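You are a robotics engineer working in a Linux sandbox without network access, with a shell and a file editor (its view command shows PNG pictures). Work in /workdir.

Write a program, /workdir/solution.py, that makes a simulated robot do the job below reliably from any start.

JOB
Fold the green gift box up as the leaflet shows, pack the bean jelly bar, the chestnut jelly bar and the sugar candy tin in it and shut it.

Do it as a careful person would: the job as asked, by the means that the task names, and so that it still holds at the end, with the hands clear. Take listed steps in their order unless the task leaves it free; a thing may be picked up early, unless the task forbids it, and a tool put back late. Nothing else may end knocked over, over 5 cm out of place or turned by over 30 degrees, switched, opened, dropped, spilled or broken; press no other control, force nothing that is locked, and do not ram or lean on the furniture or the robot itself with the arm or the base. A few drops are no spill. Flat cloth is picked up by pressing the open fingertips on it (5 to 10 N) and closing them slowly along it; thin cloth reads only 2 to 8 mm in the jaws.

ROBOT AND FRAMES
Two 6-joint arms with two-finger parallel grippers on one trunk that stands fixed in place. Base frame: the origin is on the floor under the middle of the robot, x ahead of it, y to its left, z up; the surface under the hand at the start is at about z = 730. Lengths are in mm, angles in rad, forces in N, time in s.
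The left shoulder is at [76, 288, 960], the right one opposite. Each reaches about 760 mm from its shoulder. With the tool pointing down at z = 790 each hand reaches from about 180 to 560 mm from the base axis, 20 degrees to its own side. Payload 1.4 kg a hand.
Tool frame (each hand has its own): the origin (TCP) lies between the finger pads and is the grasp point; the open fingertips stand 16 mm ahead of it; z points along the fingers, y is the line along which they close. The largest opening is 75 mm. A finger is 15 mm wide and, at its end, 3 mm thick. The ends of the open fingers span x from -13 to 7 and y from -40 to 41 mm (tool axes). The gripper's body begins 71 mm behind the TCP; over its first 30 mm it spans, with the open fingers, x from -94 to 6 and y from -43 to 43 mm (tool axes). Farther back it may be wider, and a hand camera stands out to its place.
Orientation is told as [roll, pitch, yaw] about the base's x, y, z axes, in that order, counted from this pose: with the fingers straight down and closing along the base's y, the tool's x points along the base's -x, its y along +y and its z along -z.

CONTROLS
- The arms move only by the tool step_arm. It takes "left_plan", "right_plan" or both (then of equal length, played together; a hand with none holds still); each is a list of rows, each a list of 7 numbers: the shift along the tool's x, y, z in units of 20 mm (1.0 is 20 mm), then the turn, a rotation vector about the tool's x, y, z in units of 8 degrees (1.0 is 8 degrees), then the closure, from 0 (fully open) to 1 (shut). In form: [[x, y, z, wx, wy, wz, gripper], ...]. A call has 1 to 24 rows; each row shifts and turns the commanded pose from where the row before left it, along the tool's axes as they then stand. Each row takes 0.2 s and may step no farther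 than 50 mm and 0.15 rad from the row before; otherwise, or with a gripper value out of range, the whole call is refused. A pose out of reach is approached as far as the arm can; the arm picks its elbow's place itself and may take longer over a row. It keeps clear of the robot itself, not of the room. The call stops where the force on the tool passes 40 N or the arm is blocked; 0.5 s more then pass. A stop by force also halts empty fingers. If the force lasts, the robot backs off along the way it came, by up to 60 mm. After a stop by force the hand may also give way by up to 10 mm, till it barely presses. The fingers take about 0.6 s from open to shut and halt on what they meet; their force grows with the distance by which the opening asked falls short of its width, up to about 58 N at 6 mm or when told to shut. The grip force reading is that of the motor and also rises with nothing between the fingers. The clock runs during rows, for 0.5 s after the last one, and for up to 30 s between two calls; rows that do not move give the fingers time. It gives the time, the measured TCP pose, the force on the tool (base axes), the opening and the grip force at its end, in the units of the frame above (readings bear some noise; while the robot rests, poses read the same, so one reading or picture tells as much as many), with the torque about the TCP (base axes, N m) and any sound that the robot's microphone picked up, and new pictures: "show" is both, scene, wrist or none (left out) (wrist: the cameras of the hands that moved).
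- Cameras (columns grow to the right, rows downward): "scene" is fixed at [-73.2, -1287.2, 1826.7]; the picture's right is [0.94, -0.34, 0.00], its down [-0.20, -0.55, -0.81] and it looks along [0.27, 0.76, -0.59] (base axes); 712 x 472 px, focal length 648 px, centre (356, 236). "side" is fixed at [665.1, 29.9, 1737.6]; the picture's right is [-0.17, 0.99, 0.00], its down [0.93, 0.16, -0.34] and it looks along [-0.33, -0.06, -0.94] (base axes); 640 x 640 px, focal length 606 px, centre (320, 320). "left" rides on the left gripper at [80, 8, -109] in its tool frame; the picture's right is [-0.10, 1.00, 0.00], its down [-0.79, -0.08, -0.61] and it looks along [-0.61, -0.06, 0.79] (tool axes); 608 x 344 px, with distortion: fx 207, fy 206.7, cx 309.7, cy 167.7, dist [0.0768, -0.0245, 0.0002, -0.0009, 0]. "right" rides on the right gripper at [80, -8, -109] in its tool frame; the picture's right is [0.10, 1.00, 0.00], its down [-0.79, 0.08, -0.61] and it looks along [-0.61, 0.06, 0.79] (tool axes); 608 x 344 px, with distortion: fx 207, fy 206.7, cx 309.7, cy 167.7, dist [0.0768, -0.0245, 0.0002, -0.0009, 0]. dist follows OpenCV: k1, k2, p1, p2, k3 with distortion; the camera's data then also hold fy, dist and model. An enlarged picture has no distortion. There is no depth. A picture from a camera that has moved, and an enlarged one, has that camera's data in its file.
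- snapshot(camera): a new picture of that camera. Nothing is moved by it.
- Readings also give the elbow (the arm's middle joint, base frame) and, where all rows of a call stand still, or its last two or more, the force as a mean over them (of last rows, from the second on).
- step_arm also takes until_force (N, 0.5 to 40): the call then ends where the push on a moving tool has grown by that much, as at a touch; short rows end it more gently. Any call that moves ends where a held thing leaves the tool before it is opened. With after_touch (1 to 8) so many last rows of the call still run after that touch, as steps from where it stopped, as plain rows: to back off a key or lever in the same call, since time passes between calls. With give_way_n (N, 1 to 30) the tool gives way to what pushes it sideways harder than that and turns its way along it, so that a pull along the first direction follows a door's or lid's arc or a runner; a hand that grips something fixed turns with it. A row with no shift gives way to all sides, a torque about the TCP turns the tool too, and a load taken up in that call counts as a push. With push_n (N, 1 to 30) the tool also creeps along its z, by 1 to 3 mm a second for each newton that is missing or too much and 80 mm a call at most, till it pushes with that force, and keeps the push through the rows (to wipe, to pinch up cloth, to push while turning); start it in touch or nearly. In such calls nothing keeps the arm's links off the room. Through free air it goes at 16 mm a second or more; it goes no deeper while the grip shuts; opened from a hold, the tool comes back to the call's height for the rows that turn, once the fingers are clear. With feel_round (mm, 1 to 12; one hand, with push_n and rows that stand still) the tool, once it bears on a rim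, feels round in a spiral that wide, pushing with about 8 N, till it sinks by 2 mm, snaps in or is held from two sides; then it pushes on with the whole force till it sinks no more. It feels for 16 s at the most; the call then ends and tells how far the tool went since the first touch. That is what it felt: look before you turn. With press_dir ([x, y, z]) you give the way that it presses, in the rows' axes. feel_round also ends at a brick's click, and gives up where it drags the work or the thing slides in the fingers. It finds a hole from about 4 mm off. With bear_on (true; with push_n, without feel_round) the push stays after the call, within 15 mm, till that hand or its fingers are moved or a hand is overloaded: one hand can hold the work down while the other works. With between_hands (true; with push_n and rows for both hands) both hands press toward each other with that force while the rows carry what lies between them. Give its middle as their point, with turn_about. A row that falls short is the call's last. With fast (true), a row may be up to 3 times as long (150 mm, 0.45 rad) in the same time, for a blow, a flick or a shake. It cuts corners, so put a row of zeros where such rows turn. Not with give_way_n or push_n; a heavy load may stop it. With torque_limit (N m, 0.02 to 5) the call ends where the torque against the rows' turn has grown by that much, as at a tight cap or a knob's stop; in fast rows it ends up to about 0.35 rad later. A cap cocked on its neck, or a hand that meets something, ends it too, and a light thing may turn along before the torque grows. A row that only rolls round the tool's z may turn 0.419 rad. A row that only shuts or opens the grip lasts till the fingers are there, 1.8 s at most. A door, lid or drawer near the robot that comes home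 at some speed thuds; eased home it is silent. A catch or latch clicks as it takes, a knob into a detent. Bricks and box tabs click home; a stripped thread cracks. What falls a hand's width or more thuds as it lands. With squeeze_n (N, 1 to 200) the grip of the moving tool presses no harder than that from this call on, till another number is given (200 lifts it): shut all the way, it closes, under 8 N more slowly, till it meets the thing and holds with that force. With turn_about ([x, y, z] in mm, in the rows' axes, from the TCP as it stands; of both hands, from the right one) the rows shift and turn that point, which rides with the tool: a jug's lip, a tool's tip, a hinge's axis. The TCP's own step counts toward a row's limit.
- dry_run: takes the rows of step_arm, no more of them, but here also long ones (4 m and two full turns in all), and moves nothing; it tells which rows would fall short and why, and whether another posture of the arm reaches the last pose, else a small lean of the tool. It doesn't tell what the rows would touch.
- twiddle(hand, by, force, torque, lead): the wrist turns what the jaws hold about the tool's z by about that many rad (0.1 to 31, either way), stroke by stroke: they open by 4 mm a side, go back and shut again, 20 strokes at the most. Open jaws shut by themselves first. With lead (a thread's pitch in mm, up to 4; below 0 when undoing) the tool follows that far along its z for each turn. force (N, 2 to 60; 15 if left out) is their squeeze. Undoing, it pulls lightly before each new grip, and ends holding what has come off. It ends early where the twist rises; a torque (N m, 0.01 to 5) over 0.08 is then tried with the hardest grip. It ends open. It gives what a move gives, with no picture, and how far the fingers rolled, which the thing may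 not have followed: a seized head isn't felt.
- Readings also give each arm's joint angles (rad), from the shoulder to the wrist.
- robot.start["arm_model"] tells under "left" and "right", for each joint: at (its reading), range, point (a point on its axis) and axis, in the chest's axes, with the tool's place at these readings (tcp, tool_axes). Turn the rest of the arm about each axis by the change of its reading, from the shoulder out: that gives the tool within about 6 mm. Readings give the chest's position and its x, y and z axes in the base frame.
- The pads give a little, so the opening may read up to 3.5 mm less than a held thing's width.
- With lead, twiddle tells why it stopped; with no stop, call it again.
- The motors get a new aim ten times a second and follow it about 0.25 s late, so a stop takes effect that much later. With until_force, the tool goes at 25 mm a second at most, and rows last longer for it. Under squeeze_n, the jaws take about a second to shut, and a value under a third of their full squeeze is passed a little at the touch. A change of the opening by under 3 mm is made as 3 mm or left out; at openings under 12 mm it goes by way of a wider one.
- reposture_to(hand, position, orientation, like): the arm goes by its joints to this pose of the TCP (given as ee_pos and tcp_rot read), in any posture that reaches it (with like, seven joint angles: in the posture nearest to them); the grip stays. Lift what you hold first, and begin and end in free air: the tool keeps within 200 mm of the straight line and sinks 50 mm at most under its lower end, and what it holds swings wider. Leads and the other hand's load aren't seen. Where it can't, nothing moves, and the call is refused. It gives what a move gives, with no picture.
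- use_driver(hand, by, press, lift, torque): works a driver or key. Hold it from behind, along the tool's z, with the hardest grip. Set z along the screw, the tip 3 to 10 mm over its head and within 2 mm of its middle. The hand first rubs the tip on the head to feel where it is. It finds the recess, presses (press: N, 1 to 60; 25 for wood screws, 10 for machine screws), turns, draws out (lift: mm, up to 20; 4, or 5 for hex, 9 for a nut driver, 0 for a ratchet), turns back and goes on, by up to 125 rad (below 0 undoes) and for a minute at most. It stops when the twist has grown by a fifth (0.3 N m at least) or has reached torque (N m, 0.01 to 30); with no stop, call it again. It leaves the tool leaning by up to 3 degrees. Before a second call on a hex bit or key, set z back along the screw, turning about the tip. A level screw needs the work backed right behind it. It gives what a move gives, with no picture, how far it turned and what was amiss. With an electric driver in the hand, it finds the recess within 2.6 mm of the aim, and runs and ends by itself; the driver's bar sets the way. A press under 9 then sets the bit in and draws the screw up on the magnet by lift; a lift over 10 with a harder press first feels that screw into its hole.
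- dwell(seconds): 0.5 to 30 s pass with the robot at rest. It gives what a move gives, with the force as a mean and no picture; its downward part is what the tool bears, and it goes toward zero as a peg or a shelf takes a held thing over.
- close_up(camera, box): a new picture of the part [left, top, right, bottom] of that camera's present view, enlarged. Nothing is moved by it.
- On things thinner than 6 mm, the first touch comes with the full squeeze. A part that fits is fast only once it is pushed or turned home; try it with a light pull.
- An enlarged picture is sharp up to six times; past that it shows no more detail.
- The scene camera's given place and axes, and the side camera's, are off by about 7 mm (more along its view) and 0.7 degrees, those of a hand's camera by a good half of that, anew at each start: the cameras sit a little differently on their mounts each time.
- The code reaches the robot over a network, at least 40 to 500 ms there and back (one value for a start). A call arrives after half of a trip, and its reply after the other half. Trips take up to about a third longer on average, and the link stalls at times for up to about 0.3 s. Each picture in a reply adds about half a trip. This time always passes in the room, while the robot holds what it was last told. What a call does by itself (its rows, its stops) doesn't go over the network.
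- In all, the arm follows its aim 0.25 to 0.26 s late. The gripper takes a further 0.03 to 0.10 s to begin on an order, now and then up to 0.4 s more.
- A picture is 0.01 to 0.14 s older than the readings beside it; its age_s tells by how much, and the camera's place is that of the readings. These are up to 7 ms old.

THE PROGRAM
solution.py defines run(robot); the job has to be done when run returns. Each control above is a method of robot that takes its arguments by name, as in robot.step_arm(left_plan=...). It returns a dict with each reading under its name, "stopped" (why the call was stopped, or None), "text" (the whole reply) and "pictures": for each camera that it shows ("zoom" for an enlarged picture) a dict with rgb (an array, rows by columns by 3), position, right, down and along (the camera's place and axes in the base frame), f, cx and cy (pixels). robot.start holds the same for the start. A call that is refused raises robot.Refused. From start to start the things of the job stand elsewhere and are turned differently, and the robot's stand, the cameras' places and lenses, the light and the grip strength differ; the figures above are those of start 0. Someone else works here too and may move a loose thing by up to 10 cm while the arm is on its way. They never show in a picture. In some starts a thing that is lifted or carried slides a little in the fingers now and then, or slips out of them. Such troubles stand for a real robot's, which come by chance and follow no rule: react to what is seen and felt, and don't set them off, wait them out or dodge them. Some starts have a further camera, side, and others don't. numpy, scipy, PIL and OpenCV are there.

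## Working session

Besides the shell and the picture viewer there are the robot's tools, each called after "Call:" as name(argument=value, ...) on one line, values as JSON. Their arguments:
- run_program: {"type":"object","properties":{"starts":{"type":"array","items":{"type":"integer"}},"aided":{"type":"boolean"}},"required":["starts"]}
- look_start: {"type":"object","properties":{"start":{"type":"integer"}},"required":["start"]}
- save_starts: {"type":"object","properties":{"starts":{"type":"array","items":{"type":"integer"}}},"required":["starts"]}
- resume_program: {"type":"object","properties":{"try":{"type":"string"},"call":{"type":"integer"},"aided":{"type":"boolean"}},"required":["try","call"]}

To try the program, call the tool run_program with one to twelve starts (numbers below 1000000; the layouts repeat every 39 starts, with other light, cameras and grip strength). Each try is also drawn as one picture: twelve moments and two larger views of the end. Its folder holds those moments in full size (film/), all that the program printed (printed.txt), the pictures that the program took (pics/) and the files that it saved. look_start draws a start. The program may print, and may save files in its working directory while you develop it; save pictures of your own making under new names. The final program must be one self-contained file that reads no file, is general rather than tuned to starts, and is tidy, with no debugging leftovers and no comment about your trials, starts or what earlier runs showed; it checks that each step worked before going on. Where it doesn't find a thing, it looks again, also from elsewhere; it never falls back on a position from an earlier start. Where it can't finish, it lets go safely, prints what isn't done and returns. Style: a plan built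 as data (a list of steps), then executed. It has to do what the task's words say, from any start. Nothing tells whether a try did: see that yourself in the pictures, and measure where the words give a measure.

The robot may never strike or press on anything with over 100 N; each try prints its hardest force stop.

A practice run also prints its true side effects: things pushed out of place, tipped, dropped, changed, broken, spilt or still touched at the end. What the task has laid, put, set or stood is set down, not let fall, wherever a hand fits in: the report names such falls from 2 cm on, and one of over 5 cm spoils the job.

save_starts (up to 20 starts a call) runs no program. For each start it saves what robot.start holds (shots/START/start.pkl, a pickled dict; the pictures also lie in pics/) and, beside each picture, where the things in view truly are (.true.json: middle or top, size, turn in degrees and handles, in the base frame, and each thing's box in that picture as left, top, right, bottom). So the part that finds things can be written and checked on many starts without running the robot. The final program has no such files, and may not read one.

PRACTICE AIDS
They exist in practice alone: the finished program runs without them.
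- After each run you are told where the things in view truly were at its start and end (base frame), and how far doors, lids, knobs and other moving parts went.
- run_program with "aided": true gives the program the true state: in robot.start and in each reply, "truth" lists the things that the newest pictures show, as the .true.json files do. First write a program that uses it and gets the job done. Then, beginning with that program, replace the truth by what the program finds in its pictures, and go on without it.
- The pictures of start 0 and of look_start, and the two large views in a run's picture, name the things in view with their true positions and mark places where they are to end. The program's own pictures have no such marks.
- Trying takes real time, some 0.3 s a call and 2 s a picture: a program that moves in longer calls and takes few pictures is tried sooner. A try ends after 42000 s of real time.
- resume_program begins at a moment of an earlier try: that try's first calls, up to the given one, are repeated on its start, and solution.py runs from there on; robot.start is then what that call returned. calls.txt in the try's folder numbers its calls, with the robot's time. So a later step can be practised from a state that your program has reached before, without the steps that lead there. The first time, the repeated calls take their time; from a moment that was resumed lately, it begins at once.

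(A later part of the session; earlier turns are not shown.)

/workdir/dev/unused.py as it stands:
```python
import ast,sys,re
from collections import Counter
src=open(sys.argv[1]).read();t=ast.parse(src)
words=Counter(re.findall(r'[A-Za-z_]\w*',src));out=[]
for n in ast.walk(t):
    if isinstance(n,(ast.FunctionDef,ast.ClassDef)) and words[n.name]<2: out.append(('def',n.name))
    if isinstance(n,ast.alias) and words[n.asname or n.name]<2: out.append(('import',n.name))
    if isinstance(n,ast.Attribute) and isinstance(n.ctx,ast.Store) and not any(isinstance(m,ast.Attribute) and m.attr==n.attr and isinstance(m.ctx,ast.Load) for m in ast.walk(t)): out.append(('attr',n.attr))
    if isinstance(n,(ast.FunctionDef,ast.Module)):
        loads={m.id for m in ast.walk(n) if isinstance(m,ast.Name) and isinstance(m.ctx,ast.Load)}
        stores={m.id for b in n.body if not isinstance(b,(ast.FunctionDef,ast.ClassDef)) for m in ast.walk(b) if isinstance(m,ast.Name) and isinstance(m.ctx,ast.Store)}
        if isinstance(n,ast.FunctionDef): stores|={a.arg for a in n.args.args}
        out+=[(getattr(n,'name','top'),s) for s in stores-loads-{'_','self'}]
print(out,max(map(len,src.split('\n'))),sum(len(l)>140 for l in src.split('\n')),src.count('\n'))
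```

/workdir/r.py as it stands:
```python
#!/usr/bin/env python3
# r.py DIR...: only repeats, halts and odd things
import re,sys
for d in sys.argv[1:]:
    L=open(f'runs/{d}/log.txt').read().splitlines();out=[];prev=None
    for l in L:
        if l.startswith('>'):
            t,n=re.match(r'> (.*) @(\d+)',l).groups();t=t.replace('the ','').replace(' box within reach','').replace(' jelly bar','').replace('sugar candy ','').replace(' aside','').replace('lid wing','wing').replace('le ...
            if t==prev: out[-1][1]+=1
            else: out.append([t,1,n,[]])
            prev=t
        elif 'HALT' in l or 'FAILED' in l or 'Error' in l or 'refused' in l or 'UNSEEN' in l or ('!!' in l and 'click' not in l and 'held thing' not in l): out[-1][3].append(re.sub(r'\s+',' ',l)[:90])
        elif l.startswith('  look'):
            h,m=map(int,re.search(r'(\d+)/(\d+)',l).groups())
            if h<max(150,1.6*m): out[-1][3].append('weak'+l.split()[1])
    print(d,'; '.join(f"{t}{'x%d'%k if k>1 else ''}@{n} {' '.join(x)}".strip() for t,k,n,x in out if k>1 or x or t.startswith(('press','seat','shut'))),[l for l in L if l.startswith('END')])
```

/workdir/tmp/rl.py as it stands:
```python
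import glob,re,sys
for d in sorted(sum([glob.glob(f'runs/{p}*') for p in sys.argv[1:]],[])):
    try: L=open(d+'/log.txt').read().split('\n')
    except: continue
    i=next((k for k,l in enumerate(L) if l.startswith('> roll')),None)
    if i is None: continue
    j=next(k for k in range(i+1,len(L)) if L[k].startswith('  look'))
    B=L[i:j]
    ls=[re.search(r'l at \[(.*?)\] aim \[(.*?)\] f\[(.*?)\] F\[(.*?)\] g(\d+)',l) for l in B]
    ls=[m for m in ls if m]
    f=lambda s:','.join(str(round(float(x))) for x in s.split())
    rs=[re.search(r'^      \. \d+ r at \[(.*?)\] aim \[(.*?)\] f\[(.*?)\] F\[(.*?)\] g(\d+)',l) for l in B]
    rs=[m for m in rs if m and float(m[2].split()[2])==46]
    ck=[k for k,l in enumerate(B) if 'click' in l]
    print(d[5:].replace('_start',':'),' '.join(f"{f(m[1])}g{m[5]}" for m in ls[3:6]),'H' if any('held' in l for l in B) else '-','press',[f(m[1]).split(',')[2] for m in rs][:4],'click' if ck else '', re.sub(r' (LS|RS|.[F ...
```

Call:
run_program(starts=[132,134,136,160,167,137,135,161], aided=true)

```text
start 132: the program ran to its end; ended at 1259 s after 579 calls; force stops 0; side effects: none; picture: runs/097_start132/film.png
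truly, at the start (base frame, mm): green gift box middle [358.0, 36.0, 731.0], turned -58.0 degrees; bean jelly bar middle [359.0, 378.0, 739.0], turned -32.0 degrees; green gift box inside top [359.0, 37.0, 733.0], turned -58.0 degrees; chestnut jelly bar middle [521.0, 300.0, 739.0], turned -160.0 degrees; sugar candy tin middle [410.0, -163.0, 739.0], turned 145.0 degrees; green gift box wall top middle [270.0, -19.0, 731.0], turned to -0.0 degrees (shut 90.0, open 0.0); green gift box front wall middle [291.0, -7.0, 731.0], turned to -0.0 degrees (shut 90.0, open 0.0); green gift box inner wall middle [251.0, -32.0, 731.0], turned to 0.0 degrees (shut 90.0, open 0.0); green gift box left front ear middle [235.0, 79.0, 731.0], turned to -0.0 degrees (shut 90.0, open 0.0); green gift box right front ear middle [344.0, -94.0, 731.0], turned to -0.0 degrees (shut 90.0, open 0.0); green gift box left side middle [303.0, 122.0, 731.0], turned to 0.0 degrees (shut 90.0, open 0.0); green gift box right side middle [413.0, -50.0, 731.0], turned to 0.0 degrees (shut 90.0, open 0.0); green gift box back wall middle [425.0, 79.0, 731.0], turned to -0.0 degrees (shut 90.0, open 0.0); green gift box left back ear middle [370.0, 164.0, 731.0], turned to 0.0 degrees (shut 90.0, open 0.0); green gift box right back ear middle [479.0, -8.0, 731.0], turned to 0.0 degrees (shut 90.0, open 0.0); green gift box lid middle [488.0, 119.0, 731.0], turned to -0.0 degrees (shut 90.0, open 0.0)
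truly, at the end (base frame, mm): green gift box middle [410.0, 116.0, 731.0], turned 168.0 degrees; bean jelly bar middle [433.0, 86.0, 742.0], turned -12.0 degrees; green gift box inside top [410.0, 114.0, 733.0], turned 168.0 degrees; chestnut jelly bar middle [440.0, 126.0, 742.0], turned 168.0 degrees; sugar candy tin middle [370.0, 121.0, 742.0], turned 123.0 degrees; green gift box wall top middle [422.0, 170.0, 772.0], turned to 92.8 degrees (shut 90.0, open 0.0); green gift box lid middle [409.0, 109.0, 772.0], turned to 93.1 degrees (shut 90.0, open 0.0); green gift box lid flap middle [420.0, 162.0, 756.0], turned to 86.2 degrees (shut 90.0, open 0.0); green gift box right front ear middle [367.0, 182.0, 752.0], turned to 89.5 degrees (shut 90.0, open 0.0); green gift box inner wall middle [421.0, 167.0, 752.0], turned to 86.2 degrees (shut 90.0, open 0.0); green gift box front wall middle [422.0, 174.0, 752.0], turned to 89.3 degrees (shut 90.0, open 0.0); green gift box right lid wing middle [335.0, 126.0, 758.0], turned to 95.2 degrees (shut 90.0, open 0.0); green gift box right side middle [330.0, 132.0, 752.0], turned to 89.6 degrees (shut 90.0, open 0.0); green gift box left back ear middle [456.0, 49.0, 752.0], turned to 89.3 degrees (shut 90.0, open 0.0); green gift box back wall middle [398.0, 57.0, 752.0], turned to 86.9 degrees (shut 90.0, open 0.0); green gift box left front ear middle [476.0, 159.0, 752.0], turned to 89.5 degrees (shut 90.0, open 0.0)
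truly, parts that move: green gift box wall top turns from 90 (shut) to 0 (open) degrees: -0 at the start, -0 to 96.8 on the way, 92.8 at the end; green gift box front wall turns from 90 (shut) to 0 (open) degrees: -0 at the start, -0 to 90.4 on the way, 89.3 at the end; green gift box inner wall turns from 90 (shut) to 0 (open) degrees: 0 at the start, 0 to 109.5 on the way, 86.2 at the end; green gift box left front ear turns from 90 (shut) to 0 (open) degrees: -0 at the start, -18.5 to 148.3 on the way, 89.5 at the end; green gift box right front ear turns from 90 (shut) to 0 (open) degrees: -0 at the start, -21.1 to 146.1 on the way, 89.5 at the end; green gift box left side turns from 90 (shut) to 0 (open) degrees: 0 at the start, 0 to 142.5 on the way, 89.5 at the end; green gift box right side turns from 90 (shut) to 0 (open) degrees: 0 at the start, 0 to 143.4 on the way, 89.6 at the end; green gift box back wall turns from 90 (shut) to 0 (open) degrees: -0 at the start, -1.1 to 90.6 on the way, 86.9 at the end

start 134: the program ran to its end; ended at 1661 s after 674 calls; force stops 0; side effects: none; picture: runs/097_start134/film.png
truly, at the start (base frame, mm): green gift box middle [393.0, 41.0, 731.0], turned -78.0 degrees; bean jelly bar middle [400.0, 340.0, 739.0], turned -83.0 degrees; green gift box inside top [394.0, 41.0, 733.0], turned -78.0 degrees; chestnut jelly bar middle [511.0, 240.0, 739.0], turned -125.0 degrees; sugar candy tin middle [324.0, -154.0, 739.0], turned -108.0 degrees; green gift box right front ear middle [333.0, -75.0, 731.0], turned to -0.0 degrees (shut 90.0, open 0.0); green gift box right side middle [413.0, -59.0, 731.0], turned to 0.0 degrees (shut 90.0, open 0.0); green gift box front wall middle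 [315.0, 25.0, 731.0], turned to -0.0 degrees (shut 90.0, open 0.0); green gift box wall top middle [291.0, 20.0, 731.0], turned to -0.0 degrees (shut 90.0, open 0.0); green gift box inner wall middle [268.0, 15.0, 731.0], turned to -0.0 degrees (shut 90.0, open 0.0); green gift box right back ear middle [491.0, -43.0, 731.0], turned to 0.0 degrees (shut 90.0, open 0.0); green gift box back wall middle [471.0, 57.0, 731.0], turned to -0.0 degrees (shut 90.0, open 0.0); green gift box left front ear middle [293.0, 124.0, 731.0], turned to -0.0 degrees (shut 90.0, open 0.0); green gift box left side middle [372.0, 141.0, 731.0], turned to 0.0 degrees (shut 90.0, open 0.0); green gift box right lid wing middle [565.0, -18.0, 731.0], turned to 0.0 degrees (shut 90.0, open 0.0); green gift box left back ear middle [450.0, 157.0, 731.0], turned to 0.0 degrees (shut 90.0, open 0.0)
truly, at the end (base frame, mm): green gift box middle [436.0, 91.0, 731.0], turned 166.0 degrees; bean jelly bar middle [456.0, 61.0, 742.0], turned -14.0 degrees; green gift box inside top [435.0, 90.0, 733.0], turned 166.0 degrees; chestnut jelly bar middle [466.0, 98.0, 742.0], turned 166.0 degrees; sugar candy tin middle [398.0, 95.0, 742.0], turned 178.0 degrees; green gift box wall top middle [449.0, 146.0, 773.0], turned to 86.3 degrees (shut 90.0, open 0.0); green gift box lid middle [434.0, 84.0, 773.0], turned to 93.0 degrees (shut 90.0, open 0.0); green gift box lid flap middle [447.0, 137.0, 756.0], turned to 86.3 degrees (shut 90.0, open 0.0); green gift box right front ear middle [395.0, 159.0, 752.0], turned to 89.5 degrees (shut 90.0, open 0.0); green gift box inner wall middle [448.0, 142.0, 753.0], turned to 92.6 degrees (shut 90.0, open 0.0); green gift box front wall middle [450.0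, 149.0, 752.0], turned to 89.3 degrees (shut 90.0, open 0.0); green gift box right lid wing middle [362.0, 105.0, 758.0], turned to 98.8 degrees (shut 90.0, open 0.0); green gift box left back ear middle [479.0, 23.0, 752.0], turned to 89.3 degrees (shut 90.0, open 0.0); green gift box back wall middle [421.0, 33.0, 752.0], turned to 86.9 degrees (shut 90.0, open 0.0); green gift box right side middle [357.0, 111.0, 752.0], turned to 89.7 degrees (shut 90.0, open 0.0); green gift box left front ear middle [504.0, 132.0, 752.0], turned to 89.5 degrees (shut 90.0, open 0.0)
truly, parts that move: green gift box right front ear turns from 90 (shut) to 0 (open) degrees: -0 at the start, -17.3 to 140.3 on the way, 89.5 at the end; green gift box right side turns from 90 (shut) to 0 (open) degrees: 0 at the start, -0.1 to 142 on the way, 89.7 at the end; green gift box front wall turns from 90 (shut) to 0 (open) degrees: -0 at the start, -0 to 90.6 on the way, 89.3 at the end; green gift box wall top turns from 90 (shut) to 0 (open) degrees: -0 at the start, -0 to 86.4 on the way, 86.3 at the end; green gift box inner wall turns from 90 (shut) to 0 (open) degrees: -0 at the start, -0 to 109.7 on the way, 92.6 at the end; green gift box right back ear turns from 90 (shut) to 0 (open) degrees: 0 at the start, -17.3 to 158.9 on the way, 89.3 at the end; green gift box back wall turns from 90 (shut) to 0 (open) degrees: -0 at the start, -2.5 to 90.6 on the way, 86.9 at the end; green gift box left front ear turns from 90 (shut) to 0 (open) degrees: -0 at the start, -6.1 to 149.8 on the way, 89.5 at the end

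start 136: the program ran to its end; ended at 1320 s after 585 calls; force stops 0; side effects: none; picture: runs/097_start136/film.png
truly, at the start (base frame, mm): green gift box middle [431.0, 79.0, 731.0], turned -126.0 degrees; bean jelly bar middle [338.0, 320.0, 739.0], turned 178.0 degrees; green gift box inside top [433.0, 78.0, 733.0], turned -126.0 degrees; chestnut jelly bar middle [260.0, 234.0, 739.0], turned -99.0 degrees; sugar candy tin middle [312.0, -164.0, 739.0], turned -78.0 degrees; green gift box right side middle [372.0, -4.0, 731.0], turned to 0.0 degrees (shut 90.0, open 0.0); green gift box inner wall middle [328.0, 153.0, 731.0], turned to 0.0 degrees (shut 90.0, open 0.0); green gift box right back ear middle [436.0, -50.0, 731.0], turned to 0.0 degrees (shut 90.0, open 0.0); green gift box wall top middle [347.0, 140.0, 731.0], turned to -0.0 degrees (shut 90.0, open 0.0); green gift box right front ear middle [306.0, 44.0, 731.0], turned to -0.0 degrees (shut 90.0, open 0.0); green gift box left front ear middle [425.0, 209.0, 731.0], turned to -0.0 degrees (shut 90.0, open 0.0); green gift box front wall middle [366.0, 126.0, 731.0], turned to -0.0 degrees (shut 90.0, open 0.0); green gift box right lid wing middle [505.0, -87.0, 731.0], turned to 0.0 degrees (shut 90.0, open 0.0); green gift box back wall middle [496.0, 32.0, 731.0], turned to -0.0 degrees (shut 90.0, open 0.0); green gift box left side middle [491.0, 162.0, 731.0], turned to 0.0 degrees (shut 90.0, open 0.0); green gift box lid middle [556.0, -11.0, 731.0], turned to -0.0 degrees (shut 90.0, open 0.0)
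truly, at the end (base frame, mm): green gift box middle [423.0, 98.0, 731.0], turned 168.0 degrees; bean jelly bar middle [446.0, 68.0, 742.0], turned 168.0 degrees; green gift box inside top [422.0, 96.0, 733.0], turned 168.0 degrees; chestnut jelly bar middle [452.0, 107.0, 742.0], turned 168.0 degrees; sugar candy tin middle [384.0, 101.0, 742.0], turned -73.0 degrees; green gift box wall top middle [434.0, 153.0, 773.0], turned to 90.1 degrees (shut 90.0, open 0.0); green gift box lid middle [421.0, 91.0, 772.0], turned to 93.1 degrees (shut 90.0, open 0.0); green gift box lid flap middle [433.0, 145.0, 756.0], turned to 86.2 degrees (shut 90.0, open 0.0); green gift box right front ear middle [380.0, 164.0, 752.0], turned to 89.5 degrees (shut 90.0, open 0.0); green gift box inner wall middle [433.0, 149.0, 752.0], turned to 88.9 degrees (shut 90.0, open 0.0); green gift box front wall middle [435.0, 156.0, 752.0], turned to 89.3 degrees (shut 90.0, open 0.0); green gift box right lid wing middle [349.0, 109.0, 758.0], turned to 98.4 degrees (shut 90.0, open 0.0); green gift box left back ear middle [468.0, 31.0, 752.0], turned to 89.3 degrees (shut 90.0, open 0.0); green gift box back wall middle [410.0, 39.0, 752.0], turned to 86.9 degrees (shut 90.0, open 0.0); green gift box right side middle [343.0, 115.0, 752.0], turned to 90.2 degrees (shut 90.0, open 0.0); green gift box left front ear middle [489.0, 141.0, 752.0], turned to 89.5 degrees (shut 90.0, open 0.0)
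truly, parts that move: green gift box right side turns from 90 (shut) to 0 (open) degrees: 0 at the start, -0.1 to 143.7 on the way, 90.2 at the end; green gift box inner wall turns from 90 (shut) to 0 (open) degrees: 0 at the start, 0 to 109.6 on the way, 88.9 at the end; green gift box right back ear turns from 90 (shut) to 0 (open) degrees: 0 at the start, -22.1 to 157.9 on the way, 89.3 at the end; green gift box wall top turns from 90 (shut) to 0 (open) degrees: -0 at the start, -0 to 91.9 on the way, 90.1 at the end; green gift box right front ear turns from 90 (shut) to 0 (open) degrees: -0 at the start, -22.1 to 147.6 on the way, 89.5 at the end; green gift box left front ear turns from 90 (shut) to 0 (open) degrees: -0 at the start, -13.9 to 151.5 on the way, 89.5 at the end; green gift box front wall turns from 90 (shut) to 0 (open) degrees: -0 at the start, -0 to 90.6 on the way, 89.3 at the end; green gift box right lid wing turns from 90 (shut) to 0 (open) degrees: 0 at the start, 0 to 166.2 on the way, 98.4 at the end

start 160: the program ran to its end; ended at 1468 s after 608 calls; force stops 0; side effects: none; picture: runs/097_start160/film.png
truly, at the start (base frame, mm): green gift box middle [463.0, -91.0, 731.0], turned 168.0 degrees; bean jelly bar middle [300.0, 18.0, 739.0], turned 117.0 degrees; green gift box inside top [462.0, -92.0, 733.0], turned 168.0 degrees; chestnut jelly bar middle [417.0, 242.0, 739.0], turned -51.0 degrees; sugar candy tin middle [275.0, -147.0, 739.0], turned 42.0 degrees; green gift box right back ear middle [346.0, -147.0, 731.0], turned to 0.0 degrees (shut 90.0, open 0.0); green gift box right side middle [363.0, -69.0, 731.0], turned to 0.0 degrees (shut 90.0, open 0.0); green gift box right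 lid wing middle [340.0, -225.0, 731.0], turned to 0.0 degrees (shut 90.0, open 0.0); green gift box back wall middle [446.0, -169.0, 731.0], turned to -0.0 degrees (shut 90.0, open 0.0); green gift box right front ear middle [380.0, 10.0, 731.0], turned to -0.0 degrees (shut 90.0, open 0.0); green gift box lid middle [430.0, -241.0, 731.0], turned to -0.0 degrees (shut 90.0, open 0.0); green gift box front wall middle [479.0, -12.0, 731.0], turned to -0.0 degrees (shut 90.0, open 0.0); green gift box lid flap middle [416.0, -310.0, 731.0], turned to 0.0 degrees (shut 90.0, open 0.0); green gift box wall top middle [484.0, 11.0, 731.0], turned to -0.0 degrees (shut 90.0, open 0.0); green gift box inner wall middle [489.0, 34.0, 731.0], turned to 0.0 degrees (shut 90.0, open 0.0); green gift box left back ear middle [546.0, -189.0, 731.0], turned to 0.0 degrees (shut 90.0, open 0.0)
truly, at the end (base frame, mm): green gift box middle [424.0, 107.0, 731.0], turned 169.0 degrees; bean jelly bar middle [446.0, 78.0, 742.0], turned 169.0 degrees; green gift box inside top [424.0, 105.0, 733.0], turned 169.0 degrees; chestnut jelly bar middle [455.0, 118.0, 742.0], turned -11.0 degrees; sugar candy tin middle [385.0, 111.0, 742.0], turned -14.0 degrees; green gift box wall top middle [435.0, 162.0, 772.0], turned to 91.8 degrees (shut 90.0, open 0.0); green gift box lid middle [423.0, 100.0, 771.0], turned to 94.3 degrees (shut 90.0, open 0.0); green gift box lid flap middle [433.0, 154.0, 754.0], turned to 85.1 degrees (shut 90.0, open 0.0); green gift box right front ear middle [380.0, 172.0, 752.0], turned to 89.5 degrees (shut 90.0, open 0.0); green gift box inner wall middle [434.0, 158.0, 752.0], turned to 87.2 degrees (shut 90.0, open 0.0); green gift box front wall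 middle [435.0, 165.0, 752.0], turned to 89.3 degrees (shut 90.0, open 0.0); green gift box right lid wing middle [349.0, 116.0, 756.0], turned to 93.1 degrees (shut 90.0, open 0.0); green gift box left back ear middle [471.0, 41.0, 752.0], turned to 89.3 degrees (shut 90.0, open 0.0); green gift box back wall middle [413.0, 48.0, 752.0], turned to 87.0 degrees (shut 90.0, open 0.0); green gift box right side middle [344.0, 122.0, 752.0], turned to 89.4 degrees (shut 90.0, open 0.0); green gift box left front ear middle [490.0, 151.0, 752.0], turned to 89.5 degrees (shut 90.0, open 0.0)
truly, parts that move: green gift box right back ear turns from 90 (shut) to 0 (open) degrees: 0 at the start, -28 to 158.9 on the way, 89.3 at the end; green gift box right side turns from 90 (shut) to 0 (open) degrees: 0 at the start, 0 to 146 on the way, 89.4 at the end; green gift box right lid wing turns from 90 (shut) to 0 (open) degrees: 0 at the start, 0 to 157.1 on the way, 93.1 at the end; green gift box back wall turns from 90 (shut) to 0 (open) degrees: -0 at the start, -0.3 to 90.7 on the way, 87 at the end; green gift box right front ear turns from 90 (shut) to 0 (open) degrees: -0 at the start, -28 to 149.3 on the way, 89.5 at the end; green gift box lid turns from 90 (shut) to 0 (open) degrees: -0 at the start, -1.8 to 94.8 on the way, 94.3 at the end; green gift box front wall turns from 90 (shut) to 0 (open) degrees: -0 at the start, -0 to 90.6 on the way, 89.3 at the end; green gift box lid flap turns from 90 (shut) to 0 (open) degrees: 0 at the start, 0 to 113.7 on the way, 85.1 at the end

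start 167: the program ran to its end; ended at 1304 s after 623 calls; force stops 0; side effects: none; picture: runs/097_start167/film.png
truly, at the start (base frame, mm): green gift box middle [312.0, -97.0, 731.0], turned -72.0 degrees; bean jelly bar middle [414.0, 217.0, 739.0], turned -109.0 degrees; green gift box inside top [314.0, -96.0, 733.0], turned -72.0 degrees; chestnut jelly bar middle [215.0, 101.0, 739.0], turned -168.0 degrees; sugar candy tin middle [247.0, -330.0, 739.0], turned -138.0 degrees; green gift box left side middle [281.0, 1.0, 731.0], turned to 0.0 degrees (shut 90.0, open 0.0); green gift box right side middle [343.0, -194.0, 731.0], turned to 0.0 degrees (shut 90.0, open 0.0); green gift box left back ear middle [356.0, 25.0, 731.0], turned to 0.0 degrees (shut 90.0, open 0.0); green gift box right front ear middle [266.0, -219.0, 731.0], turned to -0.0 degrees (shut 90.0, open 0.0); green gift box left front ear middle [203.0, -24.0, 731.0], turned to -0.0 degrees (shut 90.0, open 0.0); green gift box right back ear middle [419.0, -169.0, 731.0], turned to 0.0 degrees (shut 90.0, open 0.0); green gift box front wall middle [236.0, -121.0, 731.0], turned to -0.0 degrees (shut 90.0, open 0.0); green gift box back wall middle [388.0, -72.0, 731.0], turned to -0.0 degrees (shut 90.0, open 0.0); green gift box wall top middle [213.0, -128.0, 731.0], turned to -0.0 degrees (shut 90.0, open 0.0); green gift box left lid wing middle [433.0, 39.0, 731.0], turned to 0.0 degrees (shut 90.0, open 0.0); green gift box right lid wing middle [490.0, -136.0, 731.0], turned to 0.0 degrees (shut 90.0, open 0.0)
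truly, at the end (base frame, mm): green gift box middle [415.0, 111.0, 731.0], turned 177.0 degrees; bean jelly bar middle [440.0, 86.0, 742.0], turned 177.0 degrees; green gift box inside top [415.0, 109.0, 733.0], turned 177.0 degrees; chestnut jelly bar middle [445.0, 126.0, 742.0], turned 177.0 degrees; green gift box wall top middle [418.0, 167.0, 773.0], turned to 86.2 degrees (shut 90.0, open 0.0); green gift box lid middle [414.0, 103.0, 773.0], turned to 93.0 degrees (shut 90.0, open 0.0); green gift box lid flap middle [418.0, 158.0, 757.0], turned to 86.3 degrees (shut 90.0, open 0.0); green gift box inner wall middle [418.0, 163.0, 753.0], turned to 92.7 degrees (shut 90.0, open 0.0); green gift box front wall middle [418.0, 170.0, 752.0], turned to 89.3 degrees (shut 90.0, open 0.0); green gift box right front ear middle [362.0, 170.0, 752.0], turned to 89.5 degrees (shut 90.0, open 0.0); green gift box right lid wing middle [339.0, 111.0, 758.0], turned to 94.3 degrees (shut 90.0, open 0.0); green gift box back wall middle [411.0, 50.0, 752.0], turned to 86.9 degrees (shut 90.0, open 0.0); green gift box right side middle [333.0, 116.0, 752.0], turned to 89.8 degrees (shut 90.0, open 0.0); green gift box left front ear middle [474.0, 163.0, 752.0], turned to 89.5 degrees (shut 90.0, open 0.0); green gift box left back ear middle [470.0, 51.0, 752.0], turned to 89.2 degrees (shut 90.0, open 0.0); green gift box left lid wing middle [490.0, 101.0, 758.0], turned to 95.5 degrees (shut 90.0, open 0.0)
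truly, parts that move: green gift box left side turns from 90 (shut) to 0 (open) degrees: 0 at the start, 0 to 142 on the way, 89 at the end; green gift box right side turns from 90 (shut) to 0 (open) degrees: 0 at the start, 0 to 144.7 on the way, 89.8 at the end; green gift box left back ear turns from 90 (shut) to 0 (open) degrees: 0 at the start, -17.2 to 154.6 on the way, 89.2 at the end; green gift box right front ear turns from 90 (shut) to 0 (open) degrees: -0 at the start, -24.8 to 147 on the way, 89.5 at the end; green gift box left front ear turns from 90 (shut) to 0 (open) degrees: -0 at the start, -17.2 to 152.1 on the way, 89.5 at the end; green gift box right back ear turns from 90 (shut) to 0 (open) degrees: 0 at the start, -24.7 to 167.6 on the way, 89.3 at the end; green gift box front wall turns from 90 (shut) to 0 (open) degrees: -0 at the start, -1.6 to 90.6 on the way, 89.3 at the end; green gift box back wall turns from 90 (shut) to 0 (open) degrees: -0 at the start, -1.1 to 90.7 on the way, 86.9 at the end

start 137: the program ran to its end; ended at 1280 s after 579 calls; force stops 0; side effects: none; picture: runs/097_start137/film.png
truly, at the start (base frame, mm): green gift box middle [459.0, -96.0, 731.0], turned -71.0 degrees; bean jelly bar middle [498.0, 146.0, 739.0], turned 116.0 degrees; green gift box inside top [460.0, -95.0, 733.0], turned -71.0 degrees; chestnut jelly bar middle [412.0, 231.0, 739.0], turned 1.0 degrees; sugar candy tin middle [383.0, -316.0, 739.0], turned 37.0 degrees; green gift box wall top middle [361.0, -130.0, 731.0], turned to -0.0 degrees (shut 90.0, open 0.0); green gift box inner wall middle [339.0, -138.0, 731.0], turned to 0.0 degrees (shut 90.0, open 0.0); green gift box front wall middle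 [383.0, -122.0, 731.0], turned to -0.0 degrees (shut 90.0, open 0.0); green gift box right front ear middle [416.0, -219.0, 731.0], turned to -0.0 degrees (shut 90.0, open 0.0); green gift box left front ear middle [348.0, -27.0, 731.0], turned to -0.0 degrees (shut 90.0, open 0.0); green gift box right side middle [493.0, -192.0, 731.0], turned to 0.0 degrees (shut 90.0, open 0.0); green gift box left side middle [425.0, 1.0, 731.0], turned to 0.0 degrees (shut 90.0, open 0.0); green gift box back wall middle [534.0, -69.0, 731.0], turned to -0.0 degrees (shut 90.0, open 0.0); green gift box right back ear middle [567.0, -165.0, 731.0], turned to 0.0 degrees (shut 90.0, open 0.0); green gift box left back ear middle [499.0, 27.0, 731.0], turned to 0.0 degrees (shut 90.0, open 0.0); green gift box lid middle [604.0, -44.0, 731.0], turned to -0.0 degrees (shut 90.0, open 0.0)
truly, at the end (base frame, mm): green gift box middle [418.0, 99.0, 731.0], turned 168.0 degrees; bean jelly bar middle [441.0, 70.0, 742.0], turned 168.0 degrees; green gift box inside top [418.0, 97.0, 733.0], turned 168.0 degrees; chestnut jelly bar middle [449.0, 110.0, 742.0], turned -12.0 degrees; sugar candy tin middle [379.0, 103.0, 742.0], turned 30.0 degrees; green gift box wall top middle [430.0, 154.0, 773.0], turned to 90.2 degrees (shut 90.0, open 0.0); green gift box lid middle [417.0, 92.0, 772.0], turned to 93.7 degrees (shut 90.0, open 0.0); green gift box lid flap middle [428.0, 146.0, 755.0], turned to 85.7 degrees (shut 90.0, open 0.0); green gift box right front ear middle [375.0, 165.0, 752.0], turned to 89.5 degrees (shut 90.0, open 0.0); green gift box inner wall middle [429.0, 150.0, 752.0], turned to 88.8 degrees (shut 90.0, open 0.0); green gift box front wall middle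 [430.0, 157.0, 752.0], turned to 89.3 degrees (shut 90.0, open 0.0); green gift box left back ear middle [463.0, 32.0, 752.0], turned to 89.3 degrees (shut 90.0, open 0.0); green gift box back wall middle [406.0, 40.0, 752.0], turned to 87.0 degrees (shut 90.0, open 0.0); green gift box right lid wing middle [344.0, 110.0, 757.0], turned to 97.6 degrees (shut 90.0, open 0.0); green gift box right side middle [338.0, 116.0, 752.0], turned to 89.6 degrees (shut 90.0, open 0.0); green gift box left front ear middle [485.0, 142.0, 752.0], turned to 89.5 degrees (shut 90.0, open 0.0)
truly, parts that move: green gift box wall top turns from 90 (shut) to 0 (open) degrees: -0 at the start, -0.1 to 97.2 on the way, 90.2 at the end; green gift box inner wall turns from 90 (shut) to 0 (open) degrees: 0 at the start, 0 to 109.6 on the way, 88.8 at the end; green gift box front wall turns from 90 (shut) to 0 (open) degrees: -0 at the start, -0 to 89.9 on the way, 89.3 at the end; green gift box right front ear turns from 90 (shut) to 0 (open) degrees: -0 at the start, -28 to 149.5 on the way, 89.5 at the end; green gift box left front ear turns from 90 (shut) to 0 (open) degrees: -0 at the start, -13.3 to 150.3 on the way, 89.5 at the end; green gift box right side turns from 90 (shut) to 0 (open) degrees: 0 at the start, 0 to 146.4 on the way, 89.6 at the end; green gift box left side turns from 90 (shut) to 0 (open) degrees: 0 at the start, 0 to 140.6 on the way, 89.3 at the end; green gift box back wall turns from 90 (shut) to 0 (open) degrees: -0 at the start, -0.5 to 90.6 on the way, 87 at the end

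start 135: the program ran to its end; ended at 1130 s after 520 calls; force stops 0; side effects: none; picture: runs/097_start135/film.png
truly, at the start (base frame, mm): green gift box middle [522.0, 157.0, 731.0], turned -135.0 degrees; bean jelly bar middle [632.0, 342.0, 739.0], turned -128.0 degrees; green gift box inside top [523.0, 155.0, 733.0], turned -135.0 degrees; chestnut jelly bar middle [510.0, 436.0, 739.0], turned 132.0 degrees; sugar candy tin middle [409.0, 4.0, 739.0], turned -54.0 degrees; green gift box inner wall middle [432.0, 247.0, 731.0], turned to 0.0 degrees (shut 90.0, open 0.0); green gift box right front ear middle [392.0, 143.0, 731.0], turned to -0.0 degrees (shut 90.0, open 0.0); green gift box wall top middle [449.0, 230.0, 731.0], turned to -0.0 degrees (shut 90.0, open 0.0); green gift box right side middle [450.0, 85.0, 731.0], turned to 0.0 degrees (shut 90.0, open 0.0); green gift box front wall middle [466.0, 213.0, 731.0], turned to -0.0 degrees (shut 90.0, open 0.0); green gift box right back ear middle [506.0, 29.0, 731.0], turned to 0.0 degrees (shut 90.0, open 0.0); green gift box left front ear middle [537.0, 286.0, 731.0], turned to -0.0 degrees (shut 90.0, open 0.0); green gift box right lid wing middle [567.0, -19.0, 731.0], turned to 0.0 degrees (shut 90.0, open 0.0); green gift box left side middle [595.0, 229.0, 731.0], turned to 0.0 degrees (shut 90.0, open 0.0); green gift box back wall middle [578.0, 100.0, 731.0], turned to -0.0 degrees (shut 90.0, open 0.0); green gift box lid middle [631.0, 47.0, 731.0], turned to -0.0 degrees (shut 90.0, open 0.0)
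truly, at the end (base frame, mm): green gift box middle [424.0, 99.0, 731.0], turned 167.0 degrees; bean jelly bar middle [443.0, 70.0, 742.0], turned 167.0 degrees; green gift box inside top [423.0, 98.0, 733.0], turned 167.0 degrees; chestnut jelly bar middle [453.0, 109.0, 742.0], turned 167.0 degrees; sugar candy tin middle [383.0, 104.0, 742.0], turned -42.0 degrees; green gift box wall top middle [437.0, 154.0, 773.0], turned to 90.3 degrees (shut 90.0, open 0.0); green gift box lid middle [422.0, 93.0, 772.0], turned to 93.1 degrees (shut 90.0, open 0.0); green gift box lid flap middle [435.0, 146.0, 756.0], turned to 86.1 degrees (shut 90.0, open 0.0); green gift box right front ear middle [382.0, 167.0, 752.0], turned to 89.5 degrees (shut 90.0, open 0.0); green gift box inner wall middle [436.0, 150.0, 752.0], turned to 88.8 degrees (shut 90.0, open 0.0); green gift box front wall middle [437.0, 157.0, 752.0], turned to 89.3 degrees (shut 90.0, open 0.0); green gift box right lid wing middle [349.0, 112.0, 758.0], turned to 97.4 degrees (shut 90.0, open 0.0); green gift box right side middle [344.0, 118.0, 752.0], turned to 89.9 degrees (shut 90.0, open 0.0); green gift box left back ear middle [467.0, 31.0, 752.0], turned to 89.3 degrees (shut 90.0, open 0.0); green gift box back wall middle [410.0, 41.0, 752.0], turned to 86.9 degrees (shut 90.0, open 0.0); green gift box left front ear middle [491.0, 141.0, 752.0], turned to 89.5 degrees (shut 90.0, open 0.0)
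truly, parts that move: green gift box inner wall turns from 90 (shut) to 0 (open) degrees: 0 at the start, 0 to 101.6 on the way, 88.8 at the end; green gift box right front ear turns from 90 (shut) to 0 (open) degrees: -0 at the start, -16.5 to 150.9 on the way, 89.5 at the end; green gift box wall top turns from 90 (shut) to 0 (open) degrees: -0 at the start, -0 to 97.2 on the way, 90.3 at the end; green gift box right side turns from 90 (shut) to 0 (open) degrees: 0 at the start, -3.8 to 141.7 on the way, 89.9 at the end; green gift box front wall turns from 90 (shut) to 0 (open) degrees: -0 at the start, -0 to 91.2 on the way, 89.3 at the end; green gift box right back ear turns from 90 (shut) to 0 (open) degrees: 0 at the start, -16.5 to 158.5 on the way, 89.3 at the end; green gift box left front ear turns from 90 (shut) to 0 (open) degrees: -0 at the start, -13.7 to 150.3 on the way, 89.5 at the end; green gift box right lid wing turns from 90 (shut) to 0 (open) degrees: 0 at the start, -1.6 to 164.5 on the way, 97.4 at the end

start 161: the program ran to its end; ended at 1148 s after 538 calls; force stops 0; side effects: none; picture: runs/097_start161/film.png
truly, at the start (base frame, mm): green gift box middle [426.0, 49.0, 731.0], turned -78.0 degrees; bean jelly bar middle [460.0, 351.0, 739.0], turned 149.0 degrees; green gift box inside top [428.0, 49.0, 733.0], turned -78.0 degrees; chestnut jelly bar middle [532.0, 250.0, 739.0], turned -55.0 degrees; sugar candy tin middle [545.0, -149.0, 739.0], turned -22.0 degrees; green gift box right front ear middle [367.0, -67.0, 731.0], turned to -0.0 degrees (shut 90.0, open 0.0)
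truly, at the end (base frame, mm): green gift box middle [421.0, 95.0, 731.0], turned 166.0 degrees; bean jelly bar middle [439.0, 66.0, 742.0], turned 166.0 degrees; green gift box inside top [420.0, 93.0, 733.0], turned 166.0 degrees; chestnut jelly bar middle [452.0, 103.0, 742.0], turned -14.0 degrees; sugar candy tin middle [380.0, 100.0, 742.0], turned 33.0 degrees; green gift box wall top middle [434.0, 149.0, 773.0], turned to 89.5 degrees (shut 90.0, open 0.0); green gift box lid middle [419.0, 88.0, 772.0], turned to 93.1 degrees (shut 90.0, open 0.0); green gift box right front ear middle [379.0, 162.0, 752.0], turned to 89.5 degrees (shut 90.0, open 0.0); green gift box lid flap middle [432.0, 141.0, 756.0], turned to 86.2 degrees (shut 90.0, open 0.0); green gift box inner wall middle [433.0, 145.0, 752.0], turned to 89.5 degrees (shut 90.0, open 0.0); green gift box front wall middle [435.0, 152.0, 752.0], turned to 89.3 degrees (shut 90.0, open 0.0); green gift box left back ear middle [464.0, 26.0, 752.0], turned to 89.3 degrees (shut 90.0, open 0.0); green gift box right lid wing middle [347.0, 108.0, 758.0], turned to 97.2 degrees (shut 90.0, open 0.0); green gift box back wall middle [406.0, 36.0, 752.0], turned to 86.9 degrees (shut 90.0, open 0.0); green gift box right side middle [341.0, 114.0, 752.0], turned to 89.2 degrees (shut 90.0, open 0.0); green gift box left front ear middle [488.0, 136.0, 752.0], turned to 89.5 degrees (shut 90.0, open 0.0)
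truly, parts that move: green gift box right front ear turns from 90 (shut) to 0 (open) degrees: -0 at the start, -18.2 to 146 on the way, 89.5 at the end; green gift box left front ear turns from 90 (shut) to 0 (open) degrees: -0 at the start, -12.3 to 149.3 on the way, 89.5 at the end; green gift box left side turns from 90 (shut) to 0 (open) degrees: 0 at the start, 0 to 140.1 on the way, 89.1 at the end; green gift box front wall turns from 90 (shut) to 0 (open) degrees: -0 at the start, -0 to 90.6 on the way, 89.3 at the end; green gift box wall top turns from 90 (shut) to 0 (open) degrees: -0 at the start, -0 to 96.9 on the way, 89.5 at the end; green gift box inner wall turns from 90 (shut) to 0 (open) degrees: -0 at the start, -0 to 110.8 on the way, 89.5 at the end; green gift box left back ear turns from 90 (shut) to 0 (open) degrees: 0 at the start, -12.3 to 156.1 on the way, 89.3 at the end; green gift box right side turns from 90 (shut) to 0 (open) degrees: 0 at the start, -1.1 to 142.3 on the way, 89.2 at the end
```

```bash
cd /workdir && ./r.py $(ls runs | grep ^097) | cut -c1-420; python3 tmp/rl.py 097 | cut -c1-130
```

```text
097_start132 set tinx2@37; layx4@60; shut box@439; press lid home@469 ['END @479 t1230']
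097_start134 set tinx2@37; layx8@66; loosen Lsidex2@138; layx2@321; loosen Lwing@343  !! 349 stopped in row 14 (left hand): the arm was blocked (hand on something outside); th  HALT 349 stopped in row 14 (left hand): the arm was blocked (hand on something outside);; shut box@512; press lid home@544 ['END @554 t1631']
097_start135 layx4@48; shut box@391; press lid home@421 ['END @431 t1101']
097_start136 set tinx2@38; layx2@61; loosen Lsidex2@79; shut box@441; press lid home@473 ['END @483 t1292']
097_start137 set tinx3@47  HALT 66 stopped in row 16 (left hand): the held thing left the tool; the commanded pose i; layx4@83; shut box@440; press lid home@472 ['END @482 t1255']
097_start160 set tinx2@48; layx3@71; fold Lsidex2@111; fold Rwingx2@324; shut box@461; press lid home@493 ['END @503 t1442']
097_start161 set tinx2@37; layx3@60; shut box@407; press lid home@437 ['END @447 t1121']
097_start167 set tinx2@47; layx4@71; shut box@470; press lid home@502 ['END @512 t1280']
097:132 -37,0,3g24 -40,1,11g27 -53,45,15g9 H press ['42', '42'] click 06 [397.  72.] -77 d[11. -1.]-0
097:134 -36,4,7g24 -40,-1,9g24 -52,46,14g9 H press ['43', '42'] click 43 [376.  77.] -69 d[-16.   0.]0
097:135 -36,-3,4g25 -37,-3,7g27 -50,41,12g9 - press ['40'] click 4 [413.  70.] -74 d[-0.  3.]0
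097:136 -38,1,5g23 -38,0,8g25 -51,45,14g9 H press ['42', '41'] click 12 [392.  67.] -72 d[-3.  0.]0
097:137 -38,0,3g25 -41,1,9g24 -51,45,14g9 H press [] click 02 [396.  77.] -72 d[ 1. -5.]-0
097:160 -37,-2,3g25 -40,-3,8g26 -38,-1,10g27 - press ['43'] click 0 [396.  75.] -79 d[-9.  0.]-0
097:161 -37,-1,4g25 -38,0,10g27 -52,46,14g9 H press ['43', '42'] click 28 [393.  72.] -72 d[ 2. -3.]0
097:167 -37,-2,4g25 -39,0,10g27 -52,45,15g9 H press ['45', '44'] click 29 [356.  77.] -72 d[ 1. -3.]-0
```

```bash
cd /workdir && grep -E 'sweet.*sugar' runs/097_start167/log.txt | tail -2 | cut -c1-160; tail -1 runs/097_start167/log.txt | cut -c1-200; echo; grep -vE '^      \. |sweet' runs/097_start134/log.txt | sed -n 1,32p | cut -c1-170 | grep -E 'table|look|!!|HALT' | cut -c1-190; awk '/> loosen the left lid wing @343/,/> fold the left lid wing/' runs/097_start134/log.txt | sed -E 's/ (R|L)(S|BE|FE)[0-9]+//g' | cut -c1-190 | head -16
```

```text
  sweet 456 sugar [292. 388.] 44 bench [-140.  274.] (array([ 2., -1.]), 66, 0, 739.0)
  sweet 467 sugar [379. 105.] 8 bench [-37.  -3.] (array([ 3., -3.]), 47, 0, 742.0)
  zoom 515 ([415.0, 111.0, 731.0], 267.0, 0) RS90 LBE89 RFE90 LFE90 FW89 BW87 WT86 RW94 IW93 LID93 FLAP86

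  table 230.0 -302.0 leaflet (array([636., 368.]), 0) box [377.  40.] 12 stations [array([386.,  76.]), array([418.,  92.]), array([418.,  92.])] [array([387., 339.]), ar
  look 75 474/10 [358.  57.] -16 d[-16.  -1.]0 t0 
  look 84 498/12 [322.  70.] -37 d[-15.  -1.]-0 t0 
  look 93 506/9 [326.  81.] -41 d[-16.  -1.]-0 t0 
  look 102 514/10 [334.  83.] -46 d[-16.  -1.]-0 t0 
  look 111 537/10 [355.  81.] -59 d[-16.  -1.]-0 t0 
  look 120 546/7 [368.  82.] -64 d[-16.  -1.]-0 t0 
  look 129 545/7 [372.  81.] -67 d[-16.  -0.]-0 t0 
  look 138 546/6 [377.  79.] -70 d[-16.  -1.]0 t0 
  look 149 592/13 [378.  79.] -70 d[-15.  -1.]0 t0 
  look 160 592/12 [378.  80.] -70 d[-16.  -0.]0 t0 LS13
  look 181 570/10 [379.  80.] -70 d[-15.  -1.]0 t0 LS82
  look 195 574/23 [380.  80.] -70 d[-15.  -1.]-0 t0 LS83 RS12
  look 218 651/169 [381.  83.] -69 d[-14.  -0.]-0 t0 LS83 RS85 RFE-7 RBE-6
> loosen the left lid wing @343 t1012
      . 345 l at [ 156. -116.   13.] aim [ 156. -116.   12.] f[0. 0. 0.] F[ 0. -0.  0.] g66 | r at [184.  97.  18.] aim [182.  97.  17.] f[0. 0. 0.] F[-0.  1.  0.] g0
      . 346 r at [186.  96.  -1.] aim [182.  97.   3.] f[ -0.   0. -14.] F[-1.  1. 16.] g0
      . 347 l at [ 149. -106.    4.] aim [ 156. -110.    0.] f[-0.  6. -3.] F[-1. -7.  5.] g64 | r at [185.  93.  -1.] aim [182.  97.   3.] f[ -0.  -3. -14.] F[ 0.  4. 15.] g0
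   !! 349 stopped in row 14 (left hand): the arm was blocked (hand on something outside); the commanded pose is now the measured one
   HALT 349 stopped in row 14 (left hand): the arm was blocked (hand on something outside); the commanded pose is now the measured one
      . 350 l at [210.   4. 156.] aim [212.  -2. 152.] f[0. 0. 0.] F[-0. -1. -2.] g73 | r at [183.  94.  62.] aim [180.  97.  70.] f[0. 0. 0.] F[ 1.  0. -0.] g10
  look 356 587/103 [376.  66.] -92 d[-15.  -0.]0 t0 FW89 WT90(86) IW90(93) LW16
> lay the box within reach @356 t1051
      . 359 l at [-20. -83.  55.] aim [-20. -82.  55.] f[0. 0. 0.] F[-0. -0.  1.] g43
      . 360 l at [-21. -83.  18.] aim [-20. -82.  20.] f[0. 0. 0.] F[1. 2. 1.] g2
      . 362 l at [-64. -37.  19.] aim [-63. -35.  20.] f[0. 0. 0.] F[-2. -4.  1.] g2
      . 364 l at [-63. -34.  61.] aim [-63. -35.  60.] f[0. 0. 0.] F[ 0. -1. -2.] g30
  look 367 644/89 [415.  92.] -103 d[-15.   1.]0 t0 FW89 WT90(86) IW90(93) LW15
> loosen the right lid wing @367 t1084
      . 369 l at [55. 51. 51.] aim [56. 53. 55.] f[0. 0. 0.] F[ 1.  2. -0.] g45 | r at [174. -96.  16.] aim [172. -94.  17.] f[0. 0. 0.] F[-0.  0.  1.] g0
```

```bash
cd /workdir && cat src/[a-y]_*.py > solution.py && python3 -m py_compile solution.py && python3 dev/unused.py solution.py; wc solution.py; grep -nE 'open\(|pickle|truth|print\(|^import|^from' solution.py; echo; grep -nE '#' solution.py | cut -c1-170 | grep -v -- '-----' | head -60; sed -n 1,14p solution.py; cp solution.py tmp/final_098.py
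```

```text
[('def', 'run')] 154 5 1923
  1923  12711 100688 solution.py
6:import re
7:from collections import Counter, namedtuple
8:from functools import cached_property, lru_cache
9:from itertools import product
10:from operator import methodcaller as call
12:import cv2
13:import numpy as np
14:from scipy.ndimage import maximum_filter1d
15:from scipy.optimize import least_squares
16:from scipy.spatial import cKDTree
17:from scipy.spatial.transform import Rotation
219:    """One arm, with the errors that lie between its readings and the truth."""
1923:    print(f"Not done: could not {failed.title}, nor do what follows." if failed else "The box is folded, packed and shut.")

115:SHOULDER_TORQUE = 6200.0  # N mm; with more, the shoulder lags so far that the arm counts as blocked
223:        self.errors = np.zeros(15)  # joint offsets, shift of the foot, shift and turn of the camera
254:# Box frame: origin on the table under the middle of the floor panel, u toward the lid, v to the left.
692:# A sweet looks the same when turned by its period; its berth is its place in the box, in the bench frame.
723:    for threshold, label in product(sweet.levels, (5, 15)):  # a label so many pixels wide may part the colour
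820:# A place for a point of the tool, with the tool's axes, the jaws' gap and the force to push with.
920:            target = target._replace(point=TIP - (6, 2, 0) * np.tanh(8 * target.axes[2]))  # the tips' lowest corner
1043:# From overhead, these flaps' angles do not show: the left hand looks at them from low down.
1052:# A place where the box is worked on. Its x is given against that of the table's front edge, so that the flaps on the
1053:# near side lie either well on the table or well over its edge. The fingers need the area of the table, the hands
1054:# need the room; to find it in front of the leaflet, the place may go back, go right and turn by the leeway.
1250:IN_THE_OPEN = 260.0  # from this x on, the robot's chest is not in the way of a grasp
1251:# The aims with which the jaws take a sweet and set it down, and where the sweet lies in the tool's frame between them.
1441:# A line on the table in the bench frame, with the hand that works across it and how that hand is turned.
1443:# A hand's path; steer, if given, yields it piece by piece, according to where the hand has got to.
1588:            end, hold = 52, 0  # with so little hold on the flap, it is only loosened further
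1614:                climb = np.interp(radius, (17, 21.5), (30, 0))  # a finger that slides to the crease is turned back toward the edge
1620:        # Where the flap is carried aloft by the lid, the jaws open wider for the other finger to pass over it.
1674:        else:  # an inner wall that is already bent so far must get past the ears before it is pressed on
1758:        self.folds.update({"back wall": 50, "lid": 45})  # as the lid will stand if it springs back
1794:# In the bench frame the box's left side is the far one, its right side the near one, and the lid lies to the right.
1796:# After its action the box is measured from above that y, with guesses at how the folds have changed.
1797:# A step that is not vital is passed over once its tries are spent.
1851:# A back ear that stands open lies over the back wall and keeps it down.
1854:# Each stage is a list of steps; the first of them that is not done is the next to be taken.
"""Fold the green gift box as its leaflet shows, pack the three sweets in it and shut it.

The hand cameras first use the flat blank as a target to learn where the hands truly are. A hinged model of the
blank is then fitted to the pictures after each step of PLAN, and a step that did not take is made again.
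"""
import re
from collections import Counter, namedtuple
from functools import cached_property, lru_cache
from itertools import product
from operator import methodcaller as call

import cv2
import numpy as np
from scipy.ndimage import maximum_filter1d
```

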